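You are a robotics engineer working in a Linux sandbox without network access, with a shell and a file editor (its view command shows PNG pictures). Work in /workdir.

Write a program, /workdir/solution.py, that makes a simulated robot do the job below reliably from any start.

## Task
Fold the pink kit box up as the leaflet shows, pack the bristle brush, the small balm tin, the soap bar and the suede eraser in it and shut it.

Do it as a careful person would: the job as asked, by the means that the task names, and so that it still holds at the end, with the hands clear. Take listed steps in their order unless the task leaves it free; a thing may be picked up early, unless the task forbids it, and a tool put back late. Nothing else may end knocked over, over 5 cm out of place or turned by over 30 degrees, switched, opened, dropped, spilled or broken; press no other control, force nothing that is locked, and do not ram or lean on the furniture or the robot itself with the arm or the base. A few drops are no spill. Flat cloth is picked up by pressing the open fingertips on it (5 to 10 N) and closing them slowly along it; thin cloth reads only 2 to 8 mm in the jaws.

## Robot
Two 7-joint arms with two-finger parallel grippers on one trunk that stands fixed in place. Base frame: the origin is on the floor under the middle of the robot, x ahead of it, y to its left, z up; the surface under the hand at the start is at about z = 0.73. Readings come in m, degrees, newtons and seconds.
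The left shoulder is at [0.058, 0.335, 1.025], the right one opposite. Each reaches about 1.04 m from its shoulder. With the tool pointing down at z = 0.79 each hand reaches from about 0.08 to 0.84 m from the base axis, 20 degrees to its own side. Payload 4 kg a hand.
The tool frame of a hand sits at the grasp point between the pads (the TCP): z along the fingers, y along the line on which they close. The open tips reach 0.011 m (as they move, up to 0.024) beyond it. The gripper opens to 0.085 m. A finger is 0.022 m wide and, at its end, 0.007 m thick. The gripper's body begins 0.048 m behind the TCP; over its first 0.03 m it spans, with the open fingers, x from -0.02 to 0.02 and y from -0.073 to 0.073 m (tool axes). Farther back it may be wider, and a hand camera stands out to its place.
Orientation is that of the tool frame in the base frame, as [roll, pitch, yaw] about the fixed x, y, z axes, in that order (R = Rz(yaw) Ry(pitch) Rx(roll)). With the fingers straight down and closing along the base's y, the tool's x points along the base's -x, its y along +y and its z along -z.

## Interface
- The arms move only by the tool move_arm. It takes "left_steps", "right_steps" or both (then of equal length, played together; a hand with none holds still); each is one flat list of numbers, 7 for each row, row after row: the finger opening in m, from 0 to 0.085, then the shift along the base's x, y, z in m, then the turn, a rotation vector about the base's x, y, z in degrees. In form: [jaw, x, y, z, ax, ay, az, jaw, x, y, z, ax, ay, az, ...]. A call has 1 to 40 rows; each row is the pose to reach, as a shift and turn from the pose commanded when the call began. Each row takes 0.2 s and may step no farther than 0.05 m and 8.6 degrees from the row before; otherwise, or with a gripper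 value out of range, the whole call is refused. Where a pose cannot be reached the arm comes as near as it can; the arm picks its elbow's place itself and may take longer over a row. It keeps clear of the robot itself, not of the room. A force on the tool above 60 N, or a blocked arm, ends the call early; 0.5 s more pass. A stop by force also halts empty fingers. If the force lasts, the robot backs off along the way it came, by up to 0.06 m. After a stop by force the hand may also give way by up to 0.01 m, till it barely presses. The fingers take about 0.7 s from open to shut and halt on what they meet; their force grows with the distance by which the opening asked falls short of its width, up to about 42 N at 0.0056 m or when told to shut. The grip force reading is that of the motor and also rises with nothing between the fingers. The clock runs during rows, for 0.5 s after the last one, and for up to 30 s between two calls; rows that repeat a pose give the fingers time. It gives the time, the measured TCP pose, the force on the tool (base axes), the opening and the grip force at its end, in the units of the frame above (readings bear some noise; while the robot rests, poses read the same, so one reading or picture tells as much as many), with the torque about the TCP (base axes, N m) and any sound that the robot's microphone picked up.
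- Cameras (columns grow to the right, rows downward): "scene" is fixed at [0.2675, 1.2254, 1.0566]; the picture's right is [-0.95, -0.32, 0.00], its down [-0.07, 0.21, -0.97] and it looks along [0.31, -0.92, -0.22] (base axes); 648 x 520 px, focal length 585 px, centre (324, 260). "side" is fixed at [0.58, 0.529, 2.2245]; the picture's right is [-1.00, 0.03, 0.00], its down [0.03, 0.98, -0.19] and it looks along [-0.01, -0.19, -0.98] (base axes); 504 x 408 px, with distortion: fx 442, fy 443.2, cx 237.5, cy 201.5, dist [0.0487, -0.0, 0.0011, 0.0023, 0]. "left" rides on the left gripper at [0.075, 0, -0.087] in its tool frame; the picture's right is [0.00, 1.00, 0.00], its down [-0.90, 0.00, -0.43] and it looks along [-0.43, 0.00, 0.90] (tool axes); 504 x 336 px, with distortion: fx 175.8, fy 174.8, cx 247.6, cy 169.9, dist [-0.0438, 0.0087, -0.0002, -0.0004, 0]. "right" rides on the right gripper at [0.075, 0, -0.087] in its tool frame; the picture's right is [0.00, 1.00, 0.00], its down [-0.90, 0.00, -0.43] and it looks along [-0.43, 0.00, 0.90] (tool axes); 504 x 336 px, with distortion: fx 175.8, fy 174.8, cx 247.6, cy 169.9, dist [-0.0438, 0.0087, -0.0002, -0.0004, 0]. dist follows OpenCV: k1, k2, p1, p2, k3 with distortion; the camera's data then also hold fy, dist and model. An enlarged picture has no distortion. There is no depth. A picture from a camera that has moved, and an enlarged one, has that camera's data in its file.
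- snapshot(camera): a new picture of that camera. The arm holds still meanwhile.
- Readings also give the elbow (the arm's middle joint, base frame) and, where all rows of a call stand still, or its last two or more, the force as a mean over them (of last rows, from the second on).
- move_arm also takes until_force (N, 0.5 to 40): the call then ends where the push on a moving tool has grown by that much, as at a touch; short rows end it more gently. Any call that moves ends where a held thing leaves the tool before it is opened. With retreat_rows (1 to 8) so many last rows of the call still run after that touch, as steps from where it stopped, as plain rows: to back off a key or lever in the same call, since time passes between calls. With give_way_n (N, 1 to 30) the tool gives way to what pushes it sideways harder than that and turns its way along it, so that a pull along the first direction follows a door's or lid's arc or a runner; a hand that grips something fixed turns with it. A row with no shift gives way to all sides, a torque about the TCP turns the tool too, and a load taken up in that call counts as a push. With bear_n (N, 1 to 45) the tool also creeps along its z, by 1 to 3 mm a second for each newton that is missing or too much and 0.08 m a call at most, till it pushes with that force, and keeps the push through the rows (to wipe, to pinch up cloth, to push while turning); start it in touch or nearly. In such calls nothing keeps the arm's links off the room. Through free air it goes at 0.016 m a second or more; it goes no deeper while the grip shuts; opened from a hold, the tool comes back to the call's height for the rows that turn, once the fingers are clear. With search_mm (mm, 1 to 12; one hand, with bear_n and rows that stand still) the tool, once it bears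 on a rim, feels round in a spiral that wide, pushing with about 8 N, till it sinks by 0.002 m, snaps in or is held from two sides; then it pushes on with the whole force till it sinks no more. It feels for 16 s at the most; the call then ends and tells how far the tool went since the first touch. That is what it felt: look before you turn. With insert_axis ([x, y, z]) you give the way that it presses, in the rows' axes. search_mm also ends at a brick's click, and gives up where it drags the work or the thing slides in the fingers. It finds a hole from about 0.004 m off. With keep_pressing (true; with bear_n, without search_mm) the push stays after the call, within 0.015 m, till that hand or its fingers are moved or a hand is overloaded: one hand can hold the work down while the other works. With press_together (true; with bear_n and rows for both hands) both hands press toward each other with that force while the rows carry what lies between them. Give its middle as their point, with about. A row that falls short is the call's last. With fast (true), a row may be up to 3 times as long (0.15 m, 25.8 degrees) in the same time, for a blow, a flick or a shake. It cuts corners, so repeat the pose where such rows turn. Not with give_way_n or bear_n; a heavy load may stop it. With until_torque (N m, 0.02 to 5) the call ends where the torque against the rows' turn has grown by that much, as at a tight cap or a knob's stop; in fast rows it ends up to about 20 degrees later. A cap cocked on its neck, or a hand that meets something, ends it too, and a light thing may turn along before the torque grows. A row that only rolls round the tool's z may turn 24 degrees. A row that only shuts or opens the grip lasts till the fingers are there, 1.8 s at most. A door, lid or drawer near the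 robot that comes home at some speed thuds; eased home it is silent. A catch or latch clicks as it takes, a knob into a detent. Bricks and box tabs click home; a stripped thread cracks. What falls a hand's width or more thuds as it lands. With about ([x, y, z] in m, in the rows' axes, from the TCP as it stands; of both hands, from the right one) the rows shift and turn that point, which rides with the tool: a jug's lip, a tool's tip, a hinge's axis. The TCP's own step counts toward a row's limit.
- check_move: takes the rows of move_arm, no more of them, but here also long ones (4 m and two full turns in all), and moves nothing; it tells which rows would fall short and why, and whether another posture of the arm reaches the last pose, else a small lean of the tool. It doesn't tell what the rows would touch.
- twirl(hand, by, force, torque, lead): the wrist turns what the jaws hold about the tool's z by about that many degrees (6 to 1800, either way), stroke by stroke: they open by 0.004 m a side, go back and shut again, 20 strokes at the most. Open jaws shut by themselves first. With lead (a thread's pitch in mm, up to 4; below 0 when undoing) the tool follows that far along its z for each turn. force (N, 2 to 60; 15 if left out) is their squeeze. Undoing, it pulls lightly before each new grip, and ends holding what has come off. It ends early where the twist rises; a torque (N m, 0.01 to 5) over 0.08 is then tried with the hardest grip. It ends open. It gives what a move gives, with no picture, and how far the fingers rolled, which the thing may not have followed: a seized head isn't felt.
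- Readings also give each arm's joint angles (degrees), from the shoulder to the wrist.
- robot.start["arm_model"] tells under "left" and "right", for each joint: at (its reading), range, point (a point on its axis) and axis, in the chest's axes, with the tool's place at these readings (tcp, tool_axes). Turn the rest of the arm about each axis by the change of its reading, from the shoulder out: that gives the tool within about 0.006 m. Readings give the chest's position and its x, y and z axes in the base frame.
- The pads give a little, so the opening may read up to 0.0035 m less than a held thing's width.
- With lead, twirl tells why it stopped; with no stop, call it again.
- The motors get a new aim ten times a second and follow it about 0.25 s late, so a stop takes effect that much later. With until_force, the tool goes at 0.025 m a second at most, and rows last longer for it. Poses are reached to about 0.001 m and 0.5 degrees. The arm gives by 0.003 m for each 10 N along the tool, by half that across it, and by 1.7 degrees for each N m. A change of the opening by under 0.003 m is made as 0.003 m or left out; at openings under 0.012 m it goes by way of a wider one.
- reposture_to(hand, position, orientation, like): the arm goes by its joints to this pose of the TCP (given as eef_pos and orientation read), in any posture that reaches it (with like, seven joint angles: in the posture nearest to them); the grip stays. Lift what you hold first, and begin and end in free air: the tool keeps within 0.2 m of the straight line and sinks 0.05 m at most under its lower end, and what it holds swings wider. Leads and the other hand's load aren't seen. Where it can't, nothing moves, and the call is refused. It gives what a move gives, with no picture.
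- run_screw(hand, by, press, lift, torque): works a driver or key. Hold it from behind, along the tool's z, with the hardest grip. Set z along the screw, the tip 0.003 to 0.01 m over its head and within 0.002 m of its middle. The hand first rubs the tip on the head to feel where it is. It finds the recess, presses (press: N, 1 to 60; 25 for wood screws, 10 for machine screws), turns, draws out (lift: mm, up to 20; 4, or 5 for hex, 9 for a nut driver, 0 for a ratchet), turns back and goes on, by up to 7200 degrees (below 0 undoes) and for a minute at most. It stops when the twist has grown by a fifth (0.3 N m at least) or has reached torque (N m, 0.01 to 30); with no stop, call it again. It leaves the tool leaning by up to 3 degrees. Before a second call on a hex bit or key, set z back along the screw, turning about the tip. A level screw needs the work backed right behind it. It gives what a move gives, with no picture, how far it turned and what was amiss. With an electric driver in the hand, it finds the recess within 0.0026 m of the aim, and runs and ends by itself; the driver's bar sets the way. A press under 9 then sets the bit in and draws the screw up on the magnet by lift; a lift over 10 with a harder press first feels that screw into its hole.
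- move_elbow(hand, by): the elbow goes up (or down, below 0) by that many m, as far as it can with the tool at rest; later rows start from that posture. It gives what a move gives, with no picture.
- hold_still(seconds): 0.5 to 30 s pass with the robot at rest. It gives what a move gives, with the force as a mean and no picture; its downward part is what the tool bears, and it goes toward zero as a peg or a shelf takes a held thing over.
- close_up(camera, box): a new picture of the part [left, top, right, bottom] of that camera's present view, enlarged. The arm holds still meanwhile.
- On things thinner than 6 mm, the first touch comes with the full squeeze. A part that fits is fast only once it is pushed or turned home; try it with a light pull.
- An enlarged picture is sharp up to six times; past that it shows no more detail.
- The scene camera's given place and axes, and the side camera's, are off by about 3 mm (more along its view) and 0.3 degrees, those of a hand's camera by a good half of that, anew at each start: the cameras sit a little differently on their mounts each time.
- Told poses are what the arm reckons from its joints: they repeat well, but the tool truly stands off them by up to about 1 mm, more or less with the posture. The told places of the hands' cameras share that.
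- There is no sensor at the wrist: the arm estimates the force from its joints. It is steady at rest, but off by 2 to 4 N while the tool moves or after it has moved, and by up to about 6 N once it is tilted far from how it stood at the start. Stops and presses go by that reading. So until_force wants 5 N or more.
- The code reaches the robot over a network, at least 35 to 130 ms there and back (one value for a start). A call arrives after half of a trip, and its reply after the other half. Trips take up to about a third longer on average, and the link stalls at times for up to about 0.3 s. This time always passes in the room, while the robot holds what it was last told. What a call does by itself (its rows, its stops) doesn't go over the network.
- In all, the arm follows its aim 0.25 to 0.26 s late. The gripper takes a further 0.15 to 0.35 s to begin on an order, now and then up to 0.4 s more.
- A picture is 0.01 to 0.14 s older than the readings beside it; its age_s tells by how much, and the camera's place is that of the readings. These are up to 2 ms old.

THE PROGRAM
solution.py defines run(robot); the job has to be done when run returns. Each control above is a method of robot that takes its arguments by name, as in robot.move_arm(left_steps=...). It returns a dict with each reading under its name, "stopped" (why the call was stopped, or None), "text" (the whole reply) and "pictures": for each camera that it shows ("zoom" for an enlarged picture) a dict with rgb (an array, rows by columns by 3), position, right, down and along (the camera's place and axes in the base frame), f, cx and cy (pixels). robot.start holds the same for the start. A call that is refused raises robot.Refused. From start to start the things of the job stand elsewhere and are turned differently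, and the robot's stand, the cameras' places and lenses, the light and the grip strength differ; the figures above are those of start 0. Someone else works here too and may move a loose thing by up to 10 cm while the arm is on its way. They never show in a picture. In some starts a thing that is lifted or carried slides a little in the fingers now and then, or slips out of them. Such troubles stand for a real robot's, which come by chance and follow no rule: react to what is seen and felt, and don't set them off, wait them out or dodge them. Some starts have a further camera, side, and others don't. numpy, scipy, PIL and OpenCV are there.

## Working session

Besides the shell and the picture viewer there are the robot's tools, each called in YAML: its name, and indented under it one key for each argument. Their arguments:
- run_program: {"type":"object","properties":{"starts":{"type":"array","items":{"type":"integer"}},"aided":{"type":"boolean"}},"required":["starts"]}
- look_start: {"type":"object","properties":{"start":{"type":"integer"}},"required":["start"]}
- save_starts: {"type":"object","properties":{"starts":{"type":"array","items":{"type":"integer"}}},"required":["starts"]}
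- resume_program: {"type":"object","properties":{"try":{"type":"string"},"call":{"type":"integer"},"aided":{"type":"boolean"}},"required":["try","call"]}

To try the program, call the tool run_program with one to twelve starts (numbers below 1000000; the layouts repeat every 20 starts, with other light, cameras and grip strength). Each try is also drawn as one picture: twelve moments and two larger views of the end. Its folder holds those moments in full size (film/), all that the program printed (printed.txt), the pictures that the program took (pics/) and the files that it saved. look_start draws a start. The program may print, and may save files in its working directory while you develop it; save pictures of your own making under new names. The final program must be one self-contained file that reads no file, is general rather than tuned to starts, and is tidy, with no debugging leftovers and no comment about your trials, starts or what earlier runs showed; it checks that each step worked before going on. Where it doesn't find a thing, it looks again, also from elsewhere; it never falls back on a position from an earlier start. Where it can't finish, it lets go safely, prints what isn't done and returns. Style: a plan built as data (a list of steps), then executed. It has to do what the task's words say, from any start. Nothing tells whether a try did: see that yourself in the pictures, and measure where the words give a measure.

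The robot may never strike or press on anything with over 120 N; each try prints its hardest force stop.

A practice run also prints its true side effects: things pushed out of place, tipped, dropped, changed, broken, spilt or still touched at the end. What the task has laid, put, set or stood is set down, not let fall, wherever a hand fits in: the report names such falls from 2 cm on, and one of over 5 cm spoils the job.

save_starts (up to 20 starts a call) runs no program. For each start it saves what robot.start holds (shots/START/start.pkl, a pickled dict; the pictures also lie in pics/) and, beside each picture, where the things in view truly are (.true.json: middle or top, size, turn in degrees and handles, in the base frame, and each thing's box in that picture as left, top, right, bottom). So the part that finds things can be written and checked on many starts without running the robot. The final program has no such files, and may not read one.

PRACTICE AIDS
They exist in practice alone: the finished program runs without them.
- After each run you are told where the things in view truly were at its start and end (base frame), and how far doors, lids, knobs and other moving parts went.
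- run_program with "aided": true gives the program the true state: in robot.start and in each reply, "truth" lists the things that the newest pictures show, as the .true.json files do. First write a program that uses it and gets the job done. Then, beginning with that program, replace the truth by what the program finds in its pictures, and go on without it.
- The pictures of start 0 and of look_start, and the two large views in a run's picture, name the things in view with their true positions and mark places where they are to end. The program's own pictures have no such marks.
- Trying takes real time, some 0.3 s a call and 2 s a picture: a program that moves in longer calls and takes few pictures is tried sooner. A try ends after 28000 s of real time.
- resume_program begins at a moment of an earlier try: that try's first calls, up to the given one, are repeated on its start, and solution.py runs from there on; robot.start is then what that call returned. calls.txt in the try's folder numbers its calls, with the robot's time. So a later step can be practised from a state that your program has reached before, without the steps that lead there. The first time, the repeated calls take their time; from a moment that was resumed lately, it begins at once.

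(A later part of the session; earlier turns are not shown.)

View /workdir/check_132.png

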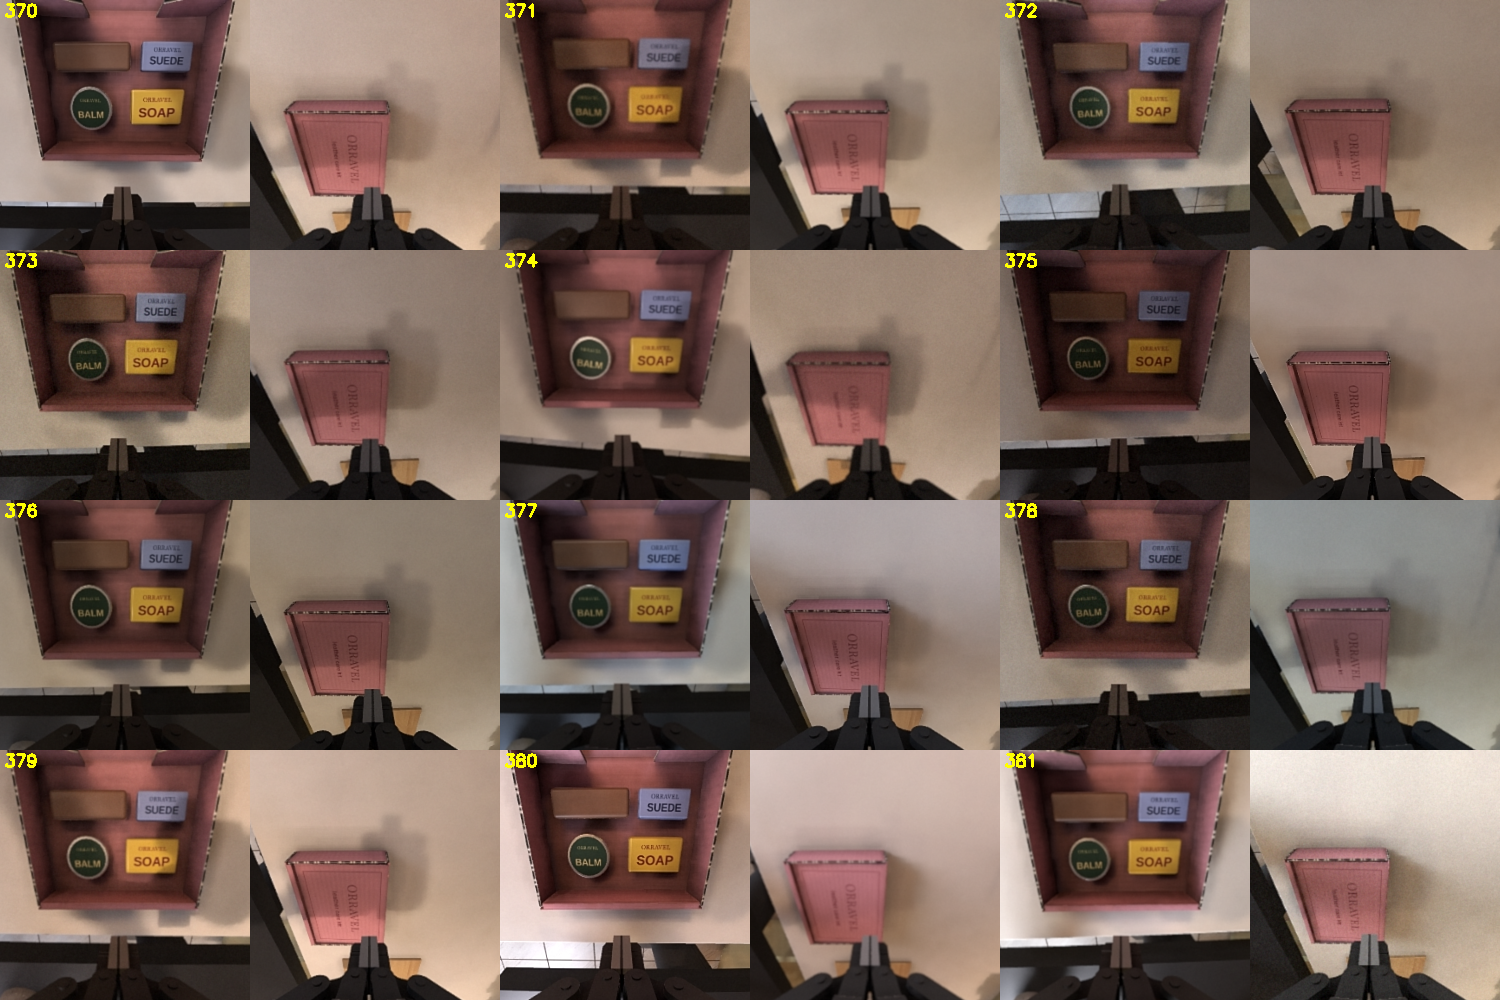

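```bash
cd /workdir && cmp solution.py v/solution_132.py && echo same && ls runs | tail -2
```

```text
same
132_start380
132_start381
```

run_program:
  starts: [382,383,384,385,386,387,388,389,403,405,406,409]
  aided: false

```text
start 382: the program ran to its end; ended at 664 s after 354 calls; force stops 0; side effects: none; picture: runs/133_start382/film.png
truly, at the start (base frame, m): pink kit box middle [0.504, 0.211, 0.731], turned -94.0 degrees; bristle brush middle [0.555, -0.11, 0.749], turned -90.0 degrees; pink kit box inside top [0.505, 0.211, 0.733], turned -94.0 degrees; small balm tin middle [0.48, -0.045, 0.748], turned -90.0 degrees; soap bar middle [0.475, -0.138, 0.748], turned -86.0 degrees; suede eraser middle [0.402, -0.08, 0.747], turned -95.0 degrees; pink kit box left side middle [0.512, 0.327, 0.731], turned to 0.0 degrees (shut 90.0, open 0.0); pink kit box left back ear middle [0.613, 0.319, 0.731], turned to 0.0 degrees (shut 90.0, open 0.0); pink kit box back wall middle [0.605, 0.204, 0.731], turned to -0.0 degrees (shut 90.0, open 0.0); goods board middle [0.48, -0.09, 0.734], turned -90.0 degrees; pink kit box left front ear middle [0.41, 0.334, 0.731], turned to -0.0 degrees (shut 90.0, open 0.0); pink kit box front wall middle [0.403, 0.218, 0.731], turned to -0.0 degrees (shut 90.0, open 0.0); pink kit box left lid wing middle [0.711, 0.302, 0.731], turned to 0.0 degrees (shut 90.0, open 0.0); pink kit box lid middle [0.701, 0.197, 0.731], turned to 0.0 degrees (shut 90.0, open 0.0); pink kit box wall top middle [0.375, 0.22, 0.731], turned to -0.0 degrees (shut 90.0, open 0.0); pink kit box right side middle [0.495, 0.095, 0.731], turned to 0.0 degrees (shut 90.0, open 0.0)
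truly, at the end (base frame, m): pink kit box middle [0.422, 0.218, 0.731], turned -94.0 degrees; bristle brush middle [0.455, 0.248, 0.743], turned -94.0 degrees; pink kit box inside top [0.424, 0.218, 0.733], turned -94.0 degrees; small balm tin middle [0.402, 0.258, 0.742], turned -91.0 degrees; soap bar middle [0.399, 0.18, 0.742], turned -94.0 degrees; suede eraser middle [0.451, 0.168, 0.741], turned -94.0 degrees; pink kit box right lid wing middle [0.419, 0.131, 0.758], turned to 87.8 degrees (shut 90.0, open 0.0); pink kit box right side middle [0.416, 0.127, 0.756], turned to 89.5 degrees (shut 90.0, open 0.0); pink kit box lid middle [0.427, 0.218, 0.777], turned to 92.3 degrees (shut 90.0, open 0.0); pink kit box left lid wing middle [0.431, 0.306, 0.758], turned to 87.8 degrees (shut 90.0, open 0.0); pink kit box left back ear middle [0.498, 0.277, 0.756], turned to 92.2 degrees (shut 90.0, open 0.0); pink kit box left side middle [0.428, 0.31, 0.756], turned to 89.6 degrees (shut 90.0, open 0.0); pink kit box right back ear middle [0.491, 0.149, 0.756], turned to 90.0 degrees (shut 90.0, open 0.0); pink kit box wall top middle [0.349, 0.223, 0.781], turned to 86.4 degrees (shut 90.0, open 0.0); pink kit box right front ear middle [0.345, 0.161, 0.756], turned to 89.6 degrees (shut 90.0, open 0.0); pink kit box back wall middle [0.498, 0.213, 0.756], turned to 90.3 degrees (shut 90.0, open 0.0)
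truly, parts that move: pink kit box left side turns from 90 (shut) to 0 (open) degrees: 0 at the start, 0 to 136.8 on the way, 89.6 at the end; pink kit box left back ear turns from 90 (shut) to 0 (open) degrees: 0 at the start, -3.9 to 172 on the way, 92.2 at the end; pink kit box back wall turns from 90 (shut) to 0 (open) degrees: -0 at the start, -2.9 to 90.6 on the way, 90.3 at the end; pink kit box left front ear turns from 90 (shut) to 0 (open) degrees: -0 at the start, -3.9 to 171.8 on the way, 89.6 at the end; pink kit box front wall turns from 90 (shut) to 0 (open) degrees: -0 at the start, -0.1 to 90.7 on the way, 89.4 at the end; pink kit box left lid wing turns from 90 (shut) to 0 (open) degrees: 0 at the start, 0 to 93.2 on the way, 87.8 at the end; pink kit box lid turns from 90 (shut) to 0 (open) degrees: 0 at the start, 0 to 92.3 on the way, 92.3 at the end; pink kit box wall top turns from 90 (shut) to 0 (open) degrees: -0 at the start, -0 to 87.9 on the way, 86.4 at the end
pack the small balm tin: the small balm tin is not in the fingers
The box is folded, packed and shut.

start 383: the program ran to its end; ended at 637 s after 341 calls; force stops 0; side effects: none; picture: runs/133_start383/film.png
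truly, at the start (base frame, m): pink kit box middle [0.502, 0.123, 0.731], turned -90.0 degrees; bristle brush middle [0.555, -0.21, 0.749], turned -90.0 degrees; pink kit box inside top [0.503, 0.123, 0.733], turned -90.0 degrees; small balm tin middle [0.48, -0.145, 0.748], turned -90.0 degrees; soap bar middle [0.475, -0.238, 0.748], turned -86.0 degrees; suede eraser middle [0.402, -0.18, 0.747], turned -95.0 degrees; pink kit box left side middle [0.501, 0.239, 0.731], turned to 0.0 degrees (shut 90.0, open 0.0); pink kit box back wall middle [0.603, 0.123, 0.731], turned to -0.0 degrees (shut 90.0, open 0.0); pink kit box left back ear middle [0.602, 0.239, 0.731], turned to 0.0 degrees (shut 90.0, open 0.0); pink kit box front wall middle [0.4, 0.123, 0.731], turned to -0.0 degrees (shut 90.0, open 0.0); pink kit box left front ear middle [0.399, 0.239, 0.731], turned to -0.0 degrees (shut 90.0, open 0.0); pink kit box wall top middle [0.373, 0.123, 0.731], turned to -0.0 degrees (shut 90.0, open 0.0); pink kit box right side middle [0.502, 0.007, 0.731], turned to 0.0 degrees (shut 90.0, open 0.0); pink kit box right back ear middle [0.603, 0.007, 0.731], turned to 0.0 degrees (shut 90.0, open 0.0); pink kit box inner wall middle [0.345, 0.122, 0.731], turned to 0.0 degrees (shut 90.0, open 0.0); pink kit box lid middle [0.699, 0.123, 0.731], turned to 0.0 degrees (shut 90.0, open 0.0)
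truly, at the end (base frame, m): pink kit box middle [0.419, 0.115, 0.731], turned -89.0 degrees; bristle brush middle [0.449, 0.147, 0.743], turned -89.0 degrees; pink kit box inside top [0.421, 0.115, 0.733], turned -89.0 degrees; small balm tin middle [0.394, 0.149, 0.742], turned -91.0 degrees; soap bar middle [0.399, 0.073, 0.742], turned -89.0 degrees; suede eraser middle [0.452, 0.067, 0.741], turned -89.0 degrees; pink kit box right lid wing middle [0.423, 0.027, 0.758], turned to 87.8 degrees (shut 90.0, open 0.0); pink kit box right side middle [0.42, 0.023, 0.756], turned to 89.5 degrees (shut 90.0, open 0.0); pink kit box lid middle [0.425, 0.115, 0.777], turned to 92.9 degrees (shut 90.0, open 0.0); pink kit box left lid wing middle [0.421, 0.203, 0.758], turned to 87.8 degrees (shut 90.0, open 0.0); pink kit box left back ear middle [0.492, 0.18, 0.756], turned to 89.6 degrees (shut 90.0, open 0.0); pink kit box left side middle [0.418, 0.207, 0.756], turned to 89.5 degrees (shut 90.0, open 0.0); pink kit box right back ear middle [0.494, 0.052, 0.756], turned to 89.6 degrees (shut 90.0, open 0.0); pink kit box wall top middle [0.346, 0.114, 0.781], turned to 85.8 degrees (shut 90.0, open 0.0); pink kit box right front ear middle [0.347, 0.052, 0.756], turned to 89.6 degrees (shut 90.0, open 0.0); pink kit box back wall middle [0.496, 0.116, 0.756], turned to 89.7 degrees (shut 90.0, open 0.0)
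truly, parts that move: pink kit box left side turns from 90 (shut) to 0 (open) degrees: 0 at the start, 0 to 136.9 on the way, 89.5 at the end; pink kit box back wall turns from 90 (shut) to 0 (open) degrees: -0 at the start, -2.4 to 90.5 on the way, 89.7 at the end; pink kit box left back ear turns from 90 (shut) to 0 (open) degrees: 0 at the start, -4 to 172 on the way, 89.6 at the end; pink kit box front wall turns from 90 (shut) to 0 (open) degrees: -0 at the start, -0.1 to 90.7 on the way, 89.4 at the end; pink kit box left front ear turns from 90 (shut) to 0 (open) degrees: -0 at the start, -4.1 to 171.9 on the way, 89.6 at the end; pink kit box wall top turns from 90 (shut) to 0 (open) degrees: -0 at the start, -0 to 87.3 on the way, 85.8 at the end; pink kit box right side turns from 90 (shut) to 0 (open) degrees: 0 at the start, 0 to 136.7 on the way, 89.5 at the end; pink kit box right back ear turns from 90 (shut) to 0 (open) degrees: 0 at the start, -3.8 to 172 on the way, 89.6 at the end
The box is folded, packed and shut.

start 384: the program ran to its end; ended at 611 s after 342 calls; force stops 0; side effects: none; picture: runs/133_start384/film.png
truly, at the start (base frame, m): pink kit box middle [0.464, 0.169, 0.731], turned -89.0 degrees; bristle brush middle [0.505, -0.16, 0.749], turned -90.0 degrees; pink kit box inside top [0.465, 0.169, 0.733], turned -89.0 degrees; small balm tin middle [0.43, -0.095, 0.748], turned -90.0 degrees; soap bar middle [0.425, -0.188, 0.748], turned -86.0 degrees; suede eraser middle [0.352, -0.13, 0.747], turned -95.0 degrees; goods board middle [0.43, -0.14, 0.734], turned -90.0 degrees; pink kit box right side middle [0.465, 0.053, 0.731], turned to 0.0 degrees (shut 90.0, open 0.0); pink kit box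 right front ear middle [0.362, 0.052, 0.731], turned to -0.0 degrees (shut 90.0, open 0.0); pink kit box front wall middle [0.362, 0.168, 0.731], turned to -0.0 degrees (shut 90.0, open 0.0); pink kit box right back ear middle [0.565, 0.054, 0.731], turned to 0.0 degrees (shut 90.0, open 0.0); pink kit box wall top middle [0.334, 0.168, 0.731], turned to -0.0 degrees (shut 90.0, open 0.0); pink kit box back wall middle [0.565, 0.17, 0.731], turned to -0.0 degrees (shut 90.0, open 0.0); pink kit box inner wall middle [0.307, 0.168, 0.731], turned to 0.0 degrees (shut 90.0, open 0.0); pink kit box left side middle [0.462, 0.285, 0.731], turned to 0.0 degrees (shut 90.0, open 0.0); pink kit box left front ear middle [0.36, 0.284, 0.731], turned to -0.0 degrees (shut 90.0, open 0.0)
truly, at the end (base frame, m): pink kit box middle [0.382, 0.169, 0.731], turned -90.0 degrees; bristle brush middle [0.412, 0.202, 0.743], turned -90.0 degrees; pink kit box inside top [0.383, 0.169, 0.733], turned -90.0 degrees; small balm tin middle [0.357, 0.207, 0.742], turned -91.0 degrees; soap bar middle [0.36, 0.131, 0.742], turned -90.0 degrees; suede eraser middle [0.413, 0.123, 0.741], turned -89.0 degrees; pink kit box right lid wing middle [0.385, 0.082, 0.758], turned to 87.8 degrees (shut 90.0, open 0.0); pink kit box right side middle [0.382, 0.078, 0.756], turned to 89.5 degrees (shut 90.0, open 0.0); pink kit box lid middle [0.387, 0.169, 0.777], turned to 93.1 degrees (shut 90.0, open 0.0); pink kit box left lid wing middle [0.385, 0.257, 0.758], turned to 87.8 degrees (shut 90.0, open 0.0); pink kit box left back ear middle [0.455, 0.234, 0.756], turned to 89.6 degrees (shut 90.0, open 0.0); pink kit box left side middle [0.382, 0.261, 0.756], turned to 89.5 degrees (shut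 90.0, open 0.0); pink kit box right back ear middle [0.455, 0.105, 0.756], turned to 89.6 degrees (shut 90.0, open 0.0); pink kit box wall top middle [0.308, 0.169, 0.781], turned to 87.1 degrees (shut 90.0, open 0.0); pink kit box back wall middle [0.458, 0.169, 0.756], turned to 89.5 degrees (shut 90.0, open 0.0); pink kit box inner wall middle [0.312, 0.169, 0.757], turned to 92.0 degrees (shut 90.0, open 0.0)
truly, parts that move: pink kit box right side turns from 90 (shut) to 0 (open) degrees: 0 at the start, 0 to 137.7 on the way, 89.5 at the end; pink kit box right front ear turns from 90 (shut) to 0 (open) degrees: -0 at the start, -5.6 to 171.9 on the way, 89.6 at the end; pink kit box front wall turns from 90 (shut) to 0 (open) degrees: -0 at the start, -0.1 to 90.7 on the way, 89.4 at the end; pink kit box right back ear turns from 90 (shut) to 0 (open) degrees: 0 at the start, -5.6 to 172 on the way, 89.6 at the end; pink kit box wall top turns from 90 (shut) to 0 (open) degrees: -0 at the start, -0 to 88.5 on the way, 87.1 at the end; pink kit box back wall turns from 90 (shut) to 0 (open) degrees: -0 at the start, -1.9 to 90.6 on the way, 89.5 at the end; pink kit box inner wall turns from 90 (shut) to 0 (open) degrees: 0 at the start, 0 to 131.5 on the way, 92 at the end; pink kit box left side turns from 90 (shut) to 0 (open) degrees: 0 at the start, 0 to 137.2 on the way, 89.5 at the end
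The box is folded, packed and shut.

start 385: the program ran to its end; ended at 644 s after 355 calls; force stops 0; side effects: none; picture: runs/133_start385/film.png
truly, at the start (base frame, m): pink kit box middle [0.464, 0.112, 0.731], turned -89.0 degrees; bristle brush middle [0.505, -0.21, 0.749], turned -90.0 degrees; pink kit box inside top [0.466, 0.112, 0.733], turned -89.0 degrees; small balm tin middle [0.43, -0.145, 0.748], turned -90.0 degrees; soap bar middle [0.425, -0.238, 0.748], turned -86.0 degrees; suede eraser middle [0.352, -0.18, 0.747], turned -95.0 degrees; pink kit box back wall middle [0.565, 0.114, 0.731], turned to -0.0 degrees (shut 90.0, open 0.0); pink kit box right back ear middle [0.567, -0.002, 0.731], turned to 0.0 degrees (shut 90.0, open 0.0); goods board middle [0.43, -0.19, 0.734], turned -90.0 degrees; pink kit box right side middle [0.466, -0.004, 0.731], turned to 0.0 degrees (shut 90.0, open 0.0); pink kit box lid middle [0.661, 0.116, 0.731], turned to 0.0 degrees (shut 90.0, open 0.0); pink kit box left back ear middle [0.563, 0.23, 0.731], turned to 0.0 degrees (shut 90.0, open 0.0); pink kit box right lid wing middle [0.666, 0.01, 0.731], turned to 0.0 degrees (shut 90.0, open 0.0); pink kit box left side middle [0.462, 0.229, 0.731], turned to 0.0 degrees (shut 90.0, open 0.0); pink kit box front wall middle [0.363, 0.111, 0.731], turned to -0.0 degrees (shut 90.0, open 0.0); pink kit box left lid wing middle [0.663, 0.221, 0.731], turned to 0.0 degrees (shut 90.0, open 0.0)
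truly, at the end (base frame, m): pink kit box middle [0.379, 0.105, 0.731], turned -88.0 degrees; bristle brush middle [0.408, 0.139, 0.743], turned -88.0 degrees; pink kit box inside top [0.381, 0.105, 0.733], turned -88.0 degrees; small balm tin middle [0.352, 0.141, 0.742], turned -91.0 degrees; soap bar middle [0.359, 0.064, 0.742], turned -88.0 degrees; suede eraser middle [0.412, 0.059, 0.741], turned -88.0 degrees; pink kit box right lid wing middle [0.385, 0.018, 0.758], turned to 87.8 degrees (shut 90.0, open 0.0); pink kit box right side middle [0.382, 0.014, 0.756], turned to 89.5 degrees (shut 90.0, open 0.0); pink kit box lid middle [0.384, 0.106, 0.777], turned to 92.3 degrees (shut 90.0, open 0.0); pink kit box left lid wing middle [0.379, 0.193, 0.758], turned to 87.8 degrees (shut 90.0, open 0.0); pink kit box left back ear middle [0.45, 0.172, 0.756], turned to 89.8 degrees (shut 90.0, open 0.0); pink kit box left side middle [0.376, 0.197, 0.756], turned to 89.5 degrees (shut 90.0, open 0.0); pink kit box right back ear middle [0.455, 0.044, 0.756], turned to 89.8 degrees (shut 90.0, open 0.0); pink kit box wall top middle [0.306, 0.103, 0.781], turned to 85.9 degrees (shut 90.0, open 0.0); pink kit box back wall middle [0.456, 0.108, 0.756], turned to 90.3 degrees (shut 90.0, open 0.0); pink kit box left front ear middle [0.304, 0.165, 0.756], turned to 89.6 degrees (shut 90.0, open 0.0)
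truly, parts that move: pink kit box back wall turns from 90 (shut) to 0 (open) degrees: -0 at the start, -2.1 to 90.5 on the way, 90.3 at the end; pink kit box right back ear turns from 90 (shut) to 0 (open) degrees: 0 at the start, -4 to 172 on the way, 89.8 at the end; pink kit box right side turns from 90 (shut) to 0 (open) degrees: 0 at the start, 0 to 136.8 on the way, 89.5 at the end; pink kit box lid turns from 90 (shut) to 0 (open) degrees: 0 at the start, 0 to 92.3 on the way, 92.3 at the end; pink kit box left back ear turns from 90 (shut) to 0 (open) degrees: 0 at the start, -2.5 to 172 on the way, 89.8 at the end; pink kit box right lid wing turns from 90 (shut) to 0 (open) degrees: 0 at the start, 0 to 95.3 on the way, 87.8 at the end; pink kit box left side turns from 90 (shut) to 0 (open) degrees: 0 at the start, 0 to 135.9 on the way, 89.5 at the end; pink kit box front wall turns from 90 (shut) to 0 (open) degrees: -0 at the start, -0.1 to 90.7 on the way, 89.4 at the end
pack the small balm tin: the small balm tin is not in the fingers
The box is folded, packed and shut.

start 386: the program ran to its end; ended at 667 s after 375 calls; force stops 0; side effects: none; picture: runs/133_start386/film.png
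truly, at the start (base frame, m): pink kit box middle [0.485, 0.055, 0.731], turned -90.0 degrees; bristle brush middle [0.555, -0.26, 0.749], turned -90.0 degrees; pink kit box inside top [0.487, 0.055, 0.733], turned -90.0 degrees; small balm tin middle [0.48, -0.195, 0.748], turned -90.0 degrees; soap bar middle [0.475, -0.288, 0.748], turned -86.0 degrees; suede eraser middle [0.402, -0.23, 0.747], turned -95.0 degrees; goods board middle [0.48, -0.24, 0.734], turned -90.0 degrees; pink kit box front wall middle [0.384, 0.055, 0.731], turned to -0.0 degrees (shut 90.0, open 0.0); pink kit box wall top middle [0.356, 0.055, 0.731], turned to -0.0 degrees (shut 90.0, open 0.0); pink kit box left side middle [0.485, 0.171, 0.731], turned to 0.0 degrees (shut 90.0, open 0.0); pink kit box left front ear middle [0.383, 0.171, 0.731], turned to -0.0 degrees (shut 90.0, open 0.0); pink kit box inner wall middle [0.329, 0.055, 0.731], turned to 0.0 degrees (shut 90.0, open 0.0); pink kit box back wall middle [0.587, 0.055, 0.731], turned to -0.0 degrees (shut 90.0, open 0.0); pink kit box right side middle [0.485, -0.061, 0.731], turned to 0.0 degrees (shut 90.0, open 0.0); pink kit box right front ear middle [0.383, -0.061, 0.731], turned to -0.0 degrees (shut 90.0, open 0.0); pink kit box left back ear middle [0.586, 0.171, 0.731], turned to 0.0 degrees (shut 90.0, open 0.0)
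truly, at the end (base frame, m): pink kit box middle [0.406, 0.051, 0.731], turned -90.0 degrees; bristle brush middle [0.438, 0.081, 0.743], turned -90.0 degrees; small balm tin middle [0.384, 0.087, 0.742], turned -91.0 degrees; soap bar middle [0.385, 0.01, 0.742], turned -90.0 degrees; suede eraser middle [0.438, 0.003, 0.741], turned -90.0 degrees; pink kit box right lid wing middle [0.409, -0.037, 0.758], turned to 87.8 degrees (shut 90.0, open 0.0); pink kit box right side middle [0.406, -0.041, 0.756], turned to 89.5 degrees (shut 90.0, open 0.0); pink kit box left lid wing middle [0.409, 0.138, 0.758], turned to 87.8 degrees (shut 90.0, open 0.0); pink kit box lid middle [0.411, 0.051, 0.777], turned to 92.7 degrees (shut 90.0, open 0.0); pink kit box left back ear middle [0.479, 0.115, 0.756], turned to 89.6 degrees (shut 90.0, open 0.0); pink kit box left side middle [0.406, 0.142, 0.756], turned to 89.5 degrees (shut 90.0, open 0.0); pink kit box right back ear middle [0.479, -0.014, 0.756], turned to 89.6 degrees (shut 90.0, open 0.0); pink kit box wall top middle [0.333, 0.051, 0.781], turned to 86.7 degrees (shut 90.0, open 0.0); pink kit box back wall middle [0.483, 0.051, 0.756], turned to 89.9 degrees (shut 90.0, open 0.0); pink kit box left front ear middle [0.333, 0.113, 0.756], turned to 89.6 degrees (shut 90.0, open 0.0); pink kit box inner wall middle [0.336, 0.051, 0.757], turned to 92.4 degrees (shut 90.0, open 0.0)
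truly, parts that move: pink kit box front wall turns from 90 (shut) to 0 (open) degrees: -0 at the start, -0.1 to 90.7 on the way, 89.4 at the end; pink kit box wall top turns from 90 (shut) to 0 (open) degrees: -0 at the start, -0 to 88.1 on the way, 86.7 at the end; pink kit box left side turns from 90 (shut) to 0 (open) degrees: 0 at the start, 0 to 137.1 on the way, 89.5 at the end; pink kit box left front ear turns from 90 (shut) to 0 (open) degrees: -0 at the start, -4.4 to 172 on the way, 89.6 at the end; pink kit box inner wall turns from 90 (shut) to 0 (open) degrees: 0 at the start, 0 to 134.7 on the way, 92.4 at the end; pink kit box back wall turns from 90 (shut) to 0 (open) degrees: -0 at the start, -1.6 to 90.6 on the way, 89.9 at the end; pink kit box right side turns from 90 (shut) to 0 (open) degrees: 0 at the start, 0 to 136.9 on the way, 89.5 at the end; pink kit box right front ear turns from 90 (shut) to 0 (open) degrees: -0 at the start, -4.2 to 171.7 on the way, 89.6 at the end
pack the soap bar: the soap bar is not in the fingers
The box is folded, packed and shut.

start 387: the program ran to its end; ended at 641 s after 349 calls; force stops 0; side effects: none; picture: runs/133_start387/film.png
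truly, at the start (base frame, m): pink kit box middle [0.567, 0.167, 0.731], turned -91.0 degrees; bristle brush middle [0.605, -0.16, 0.749], turned -90.0 degrees; pink kit box inside top [0.569, 0.167, 0.733], turned -91.0 degrees; small balm tin middle [0.53, -0.095, 0.748], turned -90.0 degrees; soap bar middle [0.525, -0.188, 0.748], turned -86.0 degrees; suede eraser middle [0.452, -0.13, 0.747], turned -95.0 degrees; pink kit box front wall middle [0.466, 0.169, 0.731], turned to -0.0 degrees (shut 90.0, open 0.0); pink kit box wall top middle [0.438, 0.169, 0.731], turned to -0.0 degrees (shut 90.0, open 0.0); pink kit box inner wall middle [0.411, 0.169, 0.731], turned to 0.0 degrees (shut 90.0, open 0.0); pink kit box left side middle [0.569, 0.284, 0.731], turned to 0.0 degrees (shut 90.0, open 0.0); pink kit box left front ear middle [0.466, 0.285, 0.731], turned to -0.0 degrees (shut 90.0, open 0.0); pink kit box right side middle [0.566, 0.051, 0.731], turned to 0.0 degrees (shut 90.0, open 0.0); pink kit box right front ear middle [0.463, 0.053, 0.731], turned to -0.0 degrees (shut 90.0, open 0.0); pink kit box back wall middle [0.669, 0.166, 0.731], turned to -0.0 degrees (shut 90.0, open 0.0); pink kit box left back ear middle [0.67, 0.282, 0.731], turned to 0.0 degrees (shut 90.0, open 0.0); pink kit box right back ear middle [0.667, 0.05, 0.731], turned to 0.0 degrees (shut 90.0, open 0.0)
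truly, at the end (base frame, m): pink kit box middle [0.434, 0.166, 0.731], turned -89.0 degrees; bristle brush middle [0.465, 0.2, 0.743], turned -89.0 degrees; small balm tin middle [0.409, 0.204, 0.742], turned -91.0 degrees; soap bar middle [0.414, 0.126, 0.742], turned -89.0 degrees; suede eraser middle [0.467, 0.119, 0.741], turned -89.0 degrees; pink kit box right lid wing middle [0.439, 0.078, 0.758], turned to 87.8 degrees (shut 90.0, open 0.0); pink kit box right side middle [0.436, 0.074, 0.756], turned to 89.5 degrees (shut 90.0, open 0.0); pink kit box lid middle [0.439, 0.166, 0.777], turned to 92.9 degrees (shut 90.0, open 0.0); pink kit box left lid wing middle [0.436, 0.254, 0.758], turned to 87.8 degrees (shut 90.0, open 0.0); pink kit box left back ear middle [0.506, 0.231, 0.756], turned to 89.6 degrees (shut 90.0, open 0.0); pink kit box left side middle [0.432, 0.258, 0.756], turned to 89.5 degrees (shut 90.0, open 0.0); pink kit box right back ear middle [0.509, 0.103, 0.756], turned to 89.6 degrees (shut 90.0, open 0.0); pink kit box wall top middle [0.36, 0.165, 0.781], turned to 87.5 degrees (shut 90.0, open 0.0); pink kit box right front ear middle [0.362, 0.102, 0.756], turned to 89.6 degrees (shut 90.0, open 0.0); pink kit box back wall middle [0.511, 0.167, 0.756], turned to 89.6 degrees (shut 90.0, open 0.0); pink kit box inner wall middle [0.364, 0.165, 0.757], turned to 91.7 degrees (shut 90.0, open 0.0)
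truly, parts that move: pink kit box front wall turns from 90 (shut) to 0 (open) degrees: -0 at the start, -0.1 to 90.7 on the way, 89.4 at the end; pink kit box wall top turns from 90 (shut) to 0 (open) degrees: -0 at the start, -0 to 88.8 on the way, 87.5 at the end; pink kit box inner wall turns from 90 (shut) to 0 (open) degrees: 0 at the start, 0 to 135.9 on the way, 91.7 at the end; pink kit box left side turns from 90 (shut) to 0 (open) degrees: 0 at the start, 0 to 137.3 on the way, 89.5 at the end; pink kit box left front ear turns from 90 (shut) to 0 (open) degrees: -0 at the start, -4.7 to 171.7 on the way, 89.6 at the end; pink kit box right side turns from 90 (shut) to 0 (open) degrees: 0 at the start, 0 to 136.7 on the way, 89.5 at the end; pink kit box right front ear turns from 90 (shut) to 0 (open) degrees: -0 at the start, -3.9 to 172 on the way, 89.6 at the end; pink kit box back wall turns from 90 (shut) to 0 (open) degrees: -0 at the start, -2.9 to 90.6 on the way, 89.6 at the end
The box is folded, packed and shut.

start 388: the program ran to its end; ended at 693 s after 373 calls; force stops 0; side effects: none; picture: runs/133_start388/film.png
truly, at the start (base frame, m): pink kit box middle [0.504, 0.112, 0.731], turned -87.0 degrees; bristle brush middle [0.555, -0.21, 0.749], turned -90.0 degrees; pink kit box inside top [0.505, 0.113, 0.733], turned -87.0 degrees; small balm tin middle [0.48, -0.145, 0.748], turned -90.0 degrees; soap bar middle [0.475, -0.238, 0.748], turned -86.0 degrees; suede eraser middle [0.402, -0.18, 0.747], turned -95.0 degrees; goods board middle [0.48, -0.19, 0.734], turned -90.0 degrees; pink kit box left side middle [0.498, 0.228, 0.731], turned to 0.0 degrees (shut 90.0, open 0.0); pink kit box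 back wall middle [0.605, 0.117, 0.731], turned to -0.0 degrees (shut 90.0, open 0.0); pink kit box left back ear middle [0.599, 0.233, 0.731], turned to 0.0 degrees (shut 90.0, open 0.0); pink kit box front wall middle [0.402, 0.108, 0.731], turned to -0.0 degrees (shut 90.0, open 0.0); pink kit box left front ear middle [0.396, 0.224, 0.731], turned to -0.0 degrees (shut 90.0, open 0.0); pink kit box wall top middle [0.375, 0.106, 0.731], turned to -0.0 degrees (shut 90.0, open 0.0); pink kit box right side middle [0.509, -0.004, 0.731], turned to 0.0 degrees (shut 90.0, open 0.0); pink kit box right back ear middle [0.61, 0.001, 0.731], turned to 0.0 degrees (shut 90.0, open 0.0); pink kit box inner wall middle [0.347, 0.105, 0.731], turned to 0.0 degrees (shut 90.0, open 0.0)
truly, at the end (base frame, m): pink kit box middle [0.397, 0.121, 0.731], turned -89.0 degrees; bristle brush middle [0.43, 0.151, 0.743], turned -89.0 degrees; small balm tin middle [0.376, 0.157, 0.742], turned -93.0 degrees; soap bar middle [0.376, 0.075, 0.742], turned -88.0 degrees; suede eraser middle [0.431, 0.072, 0.741], turned -88.0 degrees; pink kit box right lid wing middle [0.402, 0.034, 0.758], turned to 87.8 degrees (shut 90.0, open 0.0); pink kit box right side middle [0.399, 0.029, 0.756], turned to 89.5 degrees (shut 90.0, open 0.0); pink kit box lid middle [0.402, 0.121, 0.777], turned to 92.9 degrees (shut 90.0, open 0.0); pink kit box left lid wing middle [0.398, 0.209, 0.758], turned to 87.8 degrees (shut 90.0, open 0.0); pink kit box left back ear middle [0.469, 0.187, 0.756], turned to 89.8 degrees (shut 90.0, open 0.0); pink kit box left side middle [0.395, 0.213, 0.756], turned to 89.5 degrees (shut 90.0, open 0.0); pink kit box wall top middle [0.324, 0.119, 0.781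], turned to 86.7 degrees (shut 90.0, open 0.0); pink kit box back wall middle [0.474, 0.123, 0.756], turned to 89.7 degrees (shut 90.0, open 0.0); pink kit box inner wall middle [0.327, 0.119, 0.757], turned to 92.4 degrees (shut 90.0, open 0.0); pink kit box lid flap middle [0.332, 0.119, 0.754], turned to 90.4 degrees (shut 90.0, open 0.0); pink kit box left front ear middle [0.322, 0.182, 0.756], turned to 89.6 degrees (shut 90.0, open 0.0)
truly, parts that move: pink kit box left side turns from 90 (shut) to 0 (open) degrees: 0 at the start, 0 to 136.7 on the way, 89.5 at the end; pink kit box back wall turns from 90 (shut) to 0 (open) degrees: -0 at the start, -1.7 to 90.6 on the way, 89.7 at the end; pink kit box left back ear turns from 90 (shut) to 0 (open) degrees: 0 at the start, -3.9 to 172 on the way, 89.8 at the end; pink kit box front wall turns from 90 (shut) to 0 (open) degrees: -0 at the start, -0.1 to 90.7 on the way, 89.4 at the end; pink kit box left front ear turns from 90 (shut) to 0 (open) degrees: -0 at the start, -3.9 to 171.5 on the way, 89.6 at the end; pink kit box wall top turns from 90 (shut) to 0 (open) degrees: -0 at the start, -0.1 to 88.1 on the way, 86.7 at the end; pink kit box right side turns from 90 (shut) to 0 (open) degrees: 0 at the start, 0 to 136.6 on the way, 89.5 at the end; pink kit box right back ear turns from 90 (shut) to 0 (open) degrees: 0 at the start, -3.7 to 172 on the way, 89.8 at the end
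lower the lid with its wings inside: stopped in row 1 (right hand): the held thing left the tool; the commanded pose is now the measured one
lower the lid with its wings inside: the back wall stands at 41 degrees, the lid stands at 18 degrees
The box is folded, packed and shut.

start 389: the program ran to its end; ended at 692 s after 359 calls; force stops 0; side effects: none; picture: runs/133_start389/film.png
truly, at the start (base frame, m): pink kit box middle [0.561, 0.262, 0.731], turned -92.0 degrees; bristle brush middle [0.605, -0.06, 0.749], turned -90.0 degrees; pink kit box inside top [0.563, 0.262, 0.733], turned -92.0 degrees; small balm tin middle [0.53, 0.005, 0.748], turned -90.0 degrees; soap bar middle [0.525, -0.088, 0.748], turned -86.0 degrees; suede eraser middle [0.452, -0.03, 0.747], turned -95.0 degrees; pink kit box front wall middle [0.46, 0.266, 0.731], turned to -0.0 degrees (shut 90.0, open 0.0); pink kit box wall top middle [0.432, 0.267, 0.731], turned to -0.0 degrees (shut 90.0, open 0.0); pink kit box inner wall middle [0.405, 0.268, 0.731], turned to 0.0 degrees (shut 90.0, open 0.0); pink kit box left front ear middle [0.463, 0.382, 0.731], turned to -0.0 degrees (shut 90.0, open 0.0); pink kit box left side middle [0.565, 0.378, 0.731], turned to 0.0 degrees (shut 90.0, open 0.0); pink kit box right front ear middle [0.455, 0.15, 0.731], turned to -0.0 degrees (shut 90.0, open 0.0); pink kit box right side middle [0.557, 0.146, 0.731], turned to 0.0 degrees (shut 90.0, open 0.0); pink kit box back wall middle [0.663, 0.259, 0.731], turned to -0.0 degrees (shut 90.0, open 0.0); goods board middle [0.53, -0.04, 0.734], turned -90.0 degrees; pink kit box left back ear middle [0.666, 0.375, 0.731], turned to 0.0 degrees (shut 90.0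, open 0.0)
truly, at the end (base frame, m): pink kit box middle [0.442, 0.268, 0.731], turned -93.0 degrees; bristle brush middle [0.474, 0.299, 0.743], turned -93.0 degrees; pink kit box inside top [0.443, 0.268, 0.733], turned -93.0 degrees; small balm tin middle [0.418, 0.307, 0.742], turned -92.0 degrees; soap bar middle [0.418, 0.229, 0.742], turned -93.0 degrees; suede eraser middle [0.471, 0.22, 0.741], turned -92.0 degrees; pink kit box right lid wing middle [0.44, 0.18, 0.758], turned to 87.8 degrees (shut 90.0, open 0.0); pink kit box right side middle [0.437, 0.176, 0.756], turned to 89.6 degrees (shut 90.0, open 0.0); pink kit box lid middle [0.446, 0.268, 0.777], turned to 92.3 degrees (shut 90.0, open 0.0); pink kit box left lid wing middle [0.449, 0.355, 0.758], turned to 87.8 degrees (shut 90.0, open 0.0); pink kit box left back ear middle [0.517, 0.328, 0.756], turned to 91.9 degrees (shut 90.0, open 0.0); pink kit box left side middle [0.446, 0.359, 0.756], turned to 89.6 degrees (shut 90.0, open 0.0); pink kit box right back ear middle [0.51, 0.2, 0.756], turned to 91.9 degrees (shut 90.0, open 0.0); pink kit box wall top middle [0.368, 0.272, 0.781], turned to 86.5 degrees (shut 90.0, open 0.0); pink kit box right front ear middle [0.365, 0.209, 0.756], turned to 89.6 degrees (shut 90.0, open 0.0); pink kit box back wall middle [0.518, 0.264, 0.756], turned to 90.3 degrees (shut 90.0, open 0.0)
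truly, parts that move: pink kit box front wall turns from 90 (shut) to 0 (open) degrees: -0 at the start, -0.1 to 90.7 on the way, 89.4 at the end; pink kit box wall top turns from 90 (shut) to 0 (open) degrees: -0 at the start, -0 to 87.9 on the way, 86.5 at the end; pink kit box inner wall turns from 90 (shut) to 0 (open) degrees: 0 at the start, 0 to 138.3 on the way, 92.7 at the end; pink kit box left front ear turns from 90 (shut) to 0 (open) degrees: -0 at the start, -2.9 to 172 on the way, 89.6 at the end; pink kit box left side turns from 90 (shut) to 0 (open) degrees: 0 at the start, 0 to 136.1 on the way, 89.6 at the end; pink kit box right front ear turns from 90 (shut) to 0 (open) degrees: -0 at the start, -5.2 to 171.7 on the way, 89.6 at the end; pink kit box right side turns from 90 (shut) to 0 (open) degrees: 0 at the start, 0 to 137.5 on the way, 89.6 at the end; pink kit box back wall turns from 90 (shut) to 0 (open) degrees: -0 at the start, -2.7 to 90.6 on the way, 90.3 at the end
pack the soap bar: the soap bar is not in the fingers
The box is folded, packed and shut.

start 403: the program ran to its end; ended at 642 s after 339 calls; force stops 0; side effects: none; picture: runs/133_start403/film.png
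truly, at the start (base frame, m): pink kit box middle [0.502, 0.123, 0.731], turned -90.0 degrees; bristle brush middle [0.555, -0.21, 0.749], turned -90.0 degrees; pink kit box inside top [0.503, 0.123, 0.733], turned -90.0 degrees; small balm tin middle [0.48, -0.145, 0.748], turned -90.0 degrees; soap bar middle [0.475, -0.238, 0.748], turned -86.0 degrees; suede eraser middle [0.402, -0.18, 0.747], turned -95.0 degrees; pink kit box back wall middle [0.603, 0.123, 0.731], turned to -0.0 degrees (shut 90.0, open 0.0); pink kit box right side middle [0.502, 0.007, 0.731], turned to 0.0 degrees (shut 90.0, open 0.0); pink kit box right back ear middle [0.603, 0.007, 0.731], turned to 0.0 degrees (shut 90.0, open 0.0); pink kit box front wall middle [0.4, 0.123, 0.731], turned to -0.0 degrees (shut 90.0, open 0.0); pink kit box left side middle [0.501, 0.239, 0.731], turned to 0.0 degrees (shut 90.0, open 0.0); pink kit box left back ear middle [0.602, 0.239, 0.731], turned to 0.0 degrees (shut 90.0, open 0.0); pink kit box right front ear middle [0.4, 0.007, 0.731], turned to -0.0 degrees (shut 90.0, open 0.0); pink kit box wall top middle [0.373, 0.123, 0.731], turned to -0.0 degrees (shut 90.0, open 0.0); pink kit box lid middle [0.699, 0.123, 0.731], turned to 0.0 degrees (shut 90.0, open 0.0); pink kit box right lid wing middle [0.702, 0.018, 0.731], turned to 0.0 degrees (shut 90.0, open 0.0)
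truly, at the end (base frame, m): pink kit box middle [0.424, 0.122, 0.731], turned -90.0 degrees; bristle brush middle [0.454, 0.154, 0.743], turned -90.0 degrees; pink kit box inside top [0.426, 0.122, 0.733], turned -90.0 degrees; small balm tin middle [0.4, 0.159, 0.742], turned -90.0 degrees; soap bar middle [0.402, 0.081, 0.742], turned -90.0 degrees; suede eraser middle [0.455, 0.074, 0.741], turned -90.0 degrees; pink kit box right lid wing middle [0.427, 0.034, 0.758], turned to 87.8 degrees (shut 90.0, open 0.0); pink kit box right side middle [0.425, 0.03, 0.756], turned to 89.5 degrees (shut 90.0, open 0.0); pink kit box lid middle [0.429, 0.122, 0.777], turned to 92.8 degrees (shut 90.0, open 0.0); pink kit box left lid wing middle [0.427, 0.21, 0.758], turned to 87.8 degrees (shut 90.0, open 0.0); pink kit box left back ear middle [0.497, 0.186, 0.756], turned to 89.6 degrees (shut 90.0, open 0.0); pink kit box left side middle [0.424, 0.213, 0.756], turned to 89.5 degrees (shut 90.0, open 0.0); pink kit box right back ear middle [0.498, 0.058, 0.756], turned to 89.6 degrees (shut 90.0, open 0.0); pink kit box wall top middle [0.351, 0.121, 0.781], turned to 86.1 degrees (shut 90.0, open 0.0); pink kit box right front ear middle [0.351, 0.059, 0.756], turned to 89.6 degrees (shut 90.0, open 0.0); pink kit box back wall middle [0.501, 0.122, 0.756], turned to 89.7 degrees (shut 90.0, open 0.0)
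truly, parts that move: pink kit box back wall turns from 90 (shut) to 0 (open) degrees: -0 at the start, -1.1 to 90.6 on the way, 89.7 at the end; pink kit box right side turns from 90 (shut) to 0 (open) degrees: 0 at the start, 0 to 136.5 on the way, 89.5 at the end; pink kit box right back ear turns from 90 (shut) to 0 (open) degrees: 0 at the start, -3.5 to 172 on the way, 89.6 at the end; pink kit box front wall turns from 90 (shut) to 0 (open) degrees: -0 at the start, -0.1 to 90.7 on the way, 89.4 at the end; pink kit box left side turns from 90 (shut) to 0 (open) degrees: 0 at the start, 0 to 136.5 on the way, 89.5 at the end; pink kit box left back ear turns from 90 (shut) to 0 (open) degrees: 0 at the start, -3.5 to 172 on the way, 89.6 at the end; pink kit box right front ear turns from 90 (shut) to 0 (open) degrees: -0 at the start, -3.6 to 172 on the way, 89.6 at the end; pink kit box wall top turns from 90 (shut) to 0 (open) degrees: -0 at the start, -0 to 87.3 on the way, 86.1 at the end
The box is folded, packed and shut.

start 405: the program ran to its end; ended at 673 s after 358 calls; force stops 0; side effects: none; picture: runs/133_start405/film.png
truly, at the start (base frame, m): pink kit box middle [0.464, 0.113, 0.731], turned -89.0 degrees; bristle brush middle [0.505, -0.21, 0.749], turned -90.0 degrees; pink kit box inside top [0.466, 0.113, 0.733], turned -89.0 degrees; small balm tin middle [0.43, -0.145, 0.748], turned -90.0 degrees; soap bar middle [0.425, -0.238, 0.748], turned -86.0 degrees; suede eraser middle [0.352, -0.18, 0.747], turned -95.0 degrees; pink kit box back wall middle [0.565, 0.114, 0.731], turned to -0.0 degrees (shut 90.0, open 0.0); pink kit box left back ear middle [0.563, 0.23, 0.731], turned to 0.0 degrees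 (shut 90.0, open 0.0); pink kit box left side middle [0.462, 0.229, 0.731], turned to 0.0 degrees (shut 90.0, open 0.0); pink kit box left lid wing middle [0.663, 0.222, 0.731], turned to 0.0 degrees (shut 90.0, open 0.0); pink kit box lid middle [0.661, 0.116, 0.731], turned to 0.0 degrees (shut 90.0, open 0.0); pink kit box front wall middle [0.363, 0.111, 0.731], turned to -0.0 degrees (shut 90.0, open 0.0); pink kit box left front ear middle [0.36, 0.227, 0.731], turned to -0.0 degrees (shut 90.0, open 0.0); pink kit box right back ear middle [0.567, -0.002, 0.731], turned to 0.0 degrees (shut 90.0, open 0.0); pink kit box right side middle [0.466, -0.004, 0.731], turned to 0.0 degrees (shut 90.0, open 0.0); pink kit box wall top middle [0.335, 0.11, 0.731], turned to -0.0 degrees (shut 90.0, open 0.0)
truly, at the end (base frame, m): pink kit box middle [0.383, 0.102, 0.731], turned -87.0 degrees; bristle brush middle [0.412, 0.134, 0.743], turned -88.0 degrees; pink kit box inside top [0.384, 0.102, 0.733], turned -87.0 degrees; small balm tin middle [0.357, 0.137, 0.742], turned -90.0 degrees; soap bar middle [0.363, 0.06, 0.742], turned -87.0 degrees; suede eraser middle [0.416, 0.055, 0.741], turned -87.0 degrees; pink kit box right lid wing middle [0.389, 0.014, 0.758], turned to 87.8 degrees (shut 90.0, open 0.0); pink kit box right side middle [0.387, 0.01, 0.756], turned to 89.5 degrees (shut 90.0, open 0.0); pink kit box lid middle [0.387, 0.102, 0.777], turned to 92.4 degrees (shut 90.0, open 0.0); pink kit box left lid wing middle [0.381, 0.19, 0.758], turned to 87.8 degrees (shut 90.0, open 0.0); pink kit box left back ear middle [0.453, 0.169, 0.756], turned to 89.7 degrees (shut 90.0, open 0.0); pink kit box left side middle [0.378, 0.194, 0.756], turned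 to 89.5 degrees (shut 90.0, open 0.0); pink kit box right back ear middle [0.459, 0.041, 0.756], turned to 89.7 degrees (shut 90.0, open 0.0); pink kit box wall top middle [0.309, 0.099, 0.781], turned to 86.6 degrees (shut 90.0, open 0.0); pink kit box right front ear middle [0.312, 0.036, 0.756], turned to 89.6 degrees (shut 90.0, open 0.0); pink kit box back wall middle [0.459, 0.105, 0.756], turned to 90.2 degrees (shut 90.0, open 0.0)
truly, parts that move: pink kit box back wall turns from 90 (shut) to 0 (open) degrees: -0 at the start, -2.7 to 90.5 on the way, 90.2 at the end; pink kit box left back ear turns from 90 (shut) to 0 (open) degrees: 0 at the start, -2.2 to 172 on the way, 89.7 at the end; pink kit box left side turns from 90 (shut) to 0 (open) degrees: 0 at the start, 0 to 135.7 on the way, 89.5 at the end; pink kit box left lid wing turns from 90 (shut) to 0 (open) degrees: 0 at the start, 0 to 94.6 on the way, 87.8 at the end; pink kit box lid turns from 90 (shut) to 0 (open) degrees: 0 at the start, 0 to 92.4 on the way, 92.4 at the end; pink kit box front wall turns from 90 (shut) to 0 (open) degrees: -0 at the start, -0.1 to 90.7 on the way, 89.4 at the end; pink kit box left front ear turns from 90 (shut) to 0 (open) degrees: -0 at the start, -2.2 to 172 on the way, 89.6 at the end; pink kit box right back ear turns from 90 (shut) to 0 (open) degrees: 0 at the start, -5.6 to 172 on the way, 89.7 at the end
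pack the small balm tin: the small balm tin is not in the fingers
The box is folded, packed and shut.

start 406: the program ran to its end; ended at 624 s after 342 calls; force stops 0; side effects: none; picture: runs/133_start406/film.png
truly, at the start (base frame, m): pink kit box middle [0.485, 0.055, 0.731], turned -90.0 degrees; bristle brush middle [0.555, -0.26, 0.749], turned -90.0 degrees; pink kit box inside top [0.487, 0.055, 0.733], turned -90.0 degrees; small balm tin middle [0.48, -0.195, 0.748], turned -90.0 degrees; soap bar middle [0.475, -0.288, 0.748], turned -86.0 degrees; suede eraser middle [0.402, -0.23, 0.747], turned -95.0 degrees; pink kit box front wall middle [0.384, 0.055, 0.731], turned to -0.0 degrees (shut 90.0, open 0.0); pink kit box wall top middle [0.356, 0.055, 0.731], turned to -0.0 degrees (shut 90.0, open 0.0); pink kit box left side middle [0.485, 0.171, 0.731], turned to 0.0 degrees (shut 90.0, open 0.0); pink kit box right side middle [0.485, -0.061, 0.731], turned to 0.0 degrees (shut 90.0, open 0.0); pink kit box inner wall middle [0.329, 0.055, 0.731], turned to 0.0 degrees (shut 90.0, open 0.0); pink kit box back wall middle [0.587, 0.055, 0.731], turned to -0.0 degrees (shut 90.0, open 0.0); pink kit box left front ear middle [0.383, 0.171, 0.731], turned to -0.0 degrees (shut 90.0, open 0.0); pink kit box right front ear middle [0.383, -0.061, 0.731], turned to -0.0 degrees (shut 90.0, open 0.0); goods board middle [0.48, -0.24, 0.734], turned -90.0 degrees; pink kit box left back ear middle [0.586, 0.171, 0.731], turned to 0.0 degrees (shut 90.0, open 0.0)
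truly, at the end (base frame, m): pink kit box middle [0.402, 0.049, 0.731], turned -90.0 degrees; bristle brush middle [0.434, 0.08, 0.743], turned -90.0 degrees; pink kit box inside top [0.404, 0.049, 0.733], turned -90.0 degrees; small balm tin middle [0.378, 0.087, 0.742], turned -90.0 degrees; soap bar middle [0.382, 0.008, 0.742], turned -89.0 degrees; suede eraser middle [0.435, 0.002, 0.741], turned -89.0 degrees; pink kit box right lid wing middle [0.406, -0.039, 0.758], turned to 87.8 degrees (shut 90.0, open 0.0); pink kit box right side middle [0.403, -0.043, 0.756], turned to 89.5 degrees (shut 90.0, open 0.0); pink kit box left lid wing middle [0.404, 0.137, 0.758], turned to 87.8 degrees (shut 90.0, open 0.0); pink kit box left back ear middle [0.475, 0.114, 0.756], turned to 89.8 degrees (shut 90.0, open 0.0); pink kit box lid middle [0.407, 0.049, 0.777], turned to 92.4 degrees (shut 90.0, open 0.0); pink kit box left side middle [0.402, 0.141, 0.756], turned to 89.5 degrees (shut 90.0, open 0.0); pink kit box right back ear middle [0.476, -0.015, 0.756], turned to 89.8 degrees (shut 90.0, open 0.0); pink kit box wall top middle [0.329, 0.048, 0.781], turned to 86.8 degrees (shut 90.0, open 0.0); pink kit box right front ear middle [0.329, -0.014, 0.756], turned to 89.6 degrees (shut 90.0, open 0.0); pink kit box back wall middle [0.479, 0.05, 0.756], turned to 90.2 degrees (shut 90.0, open 0.0)
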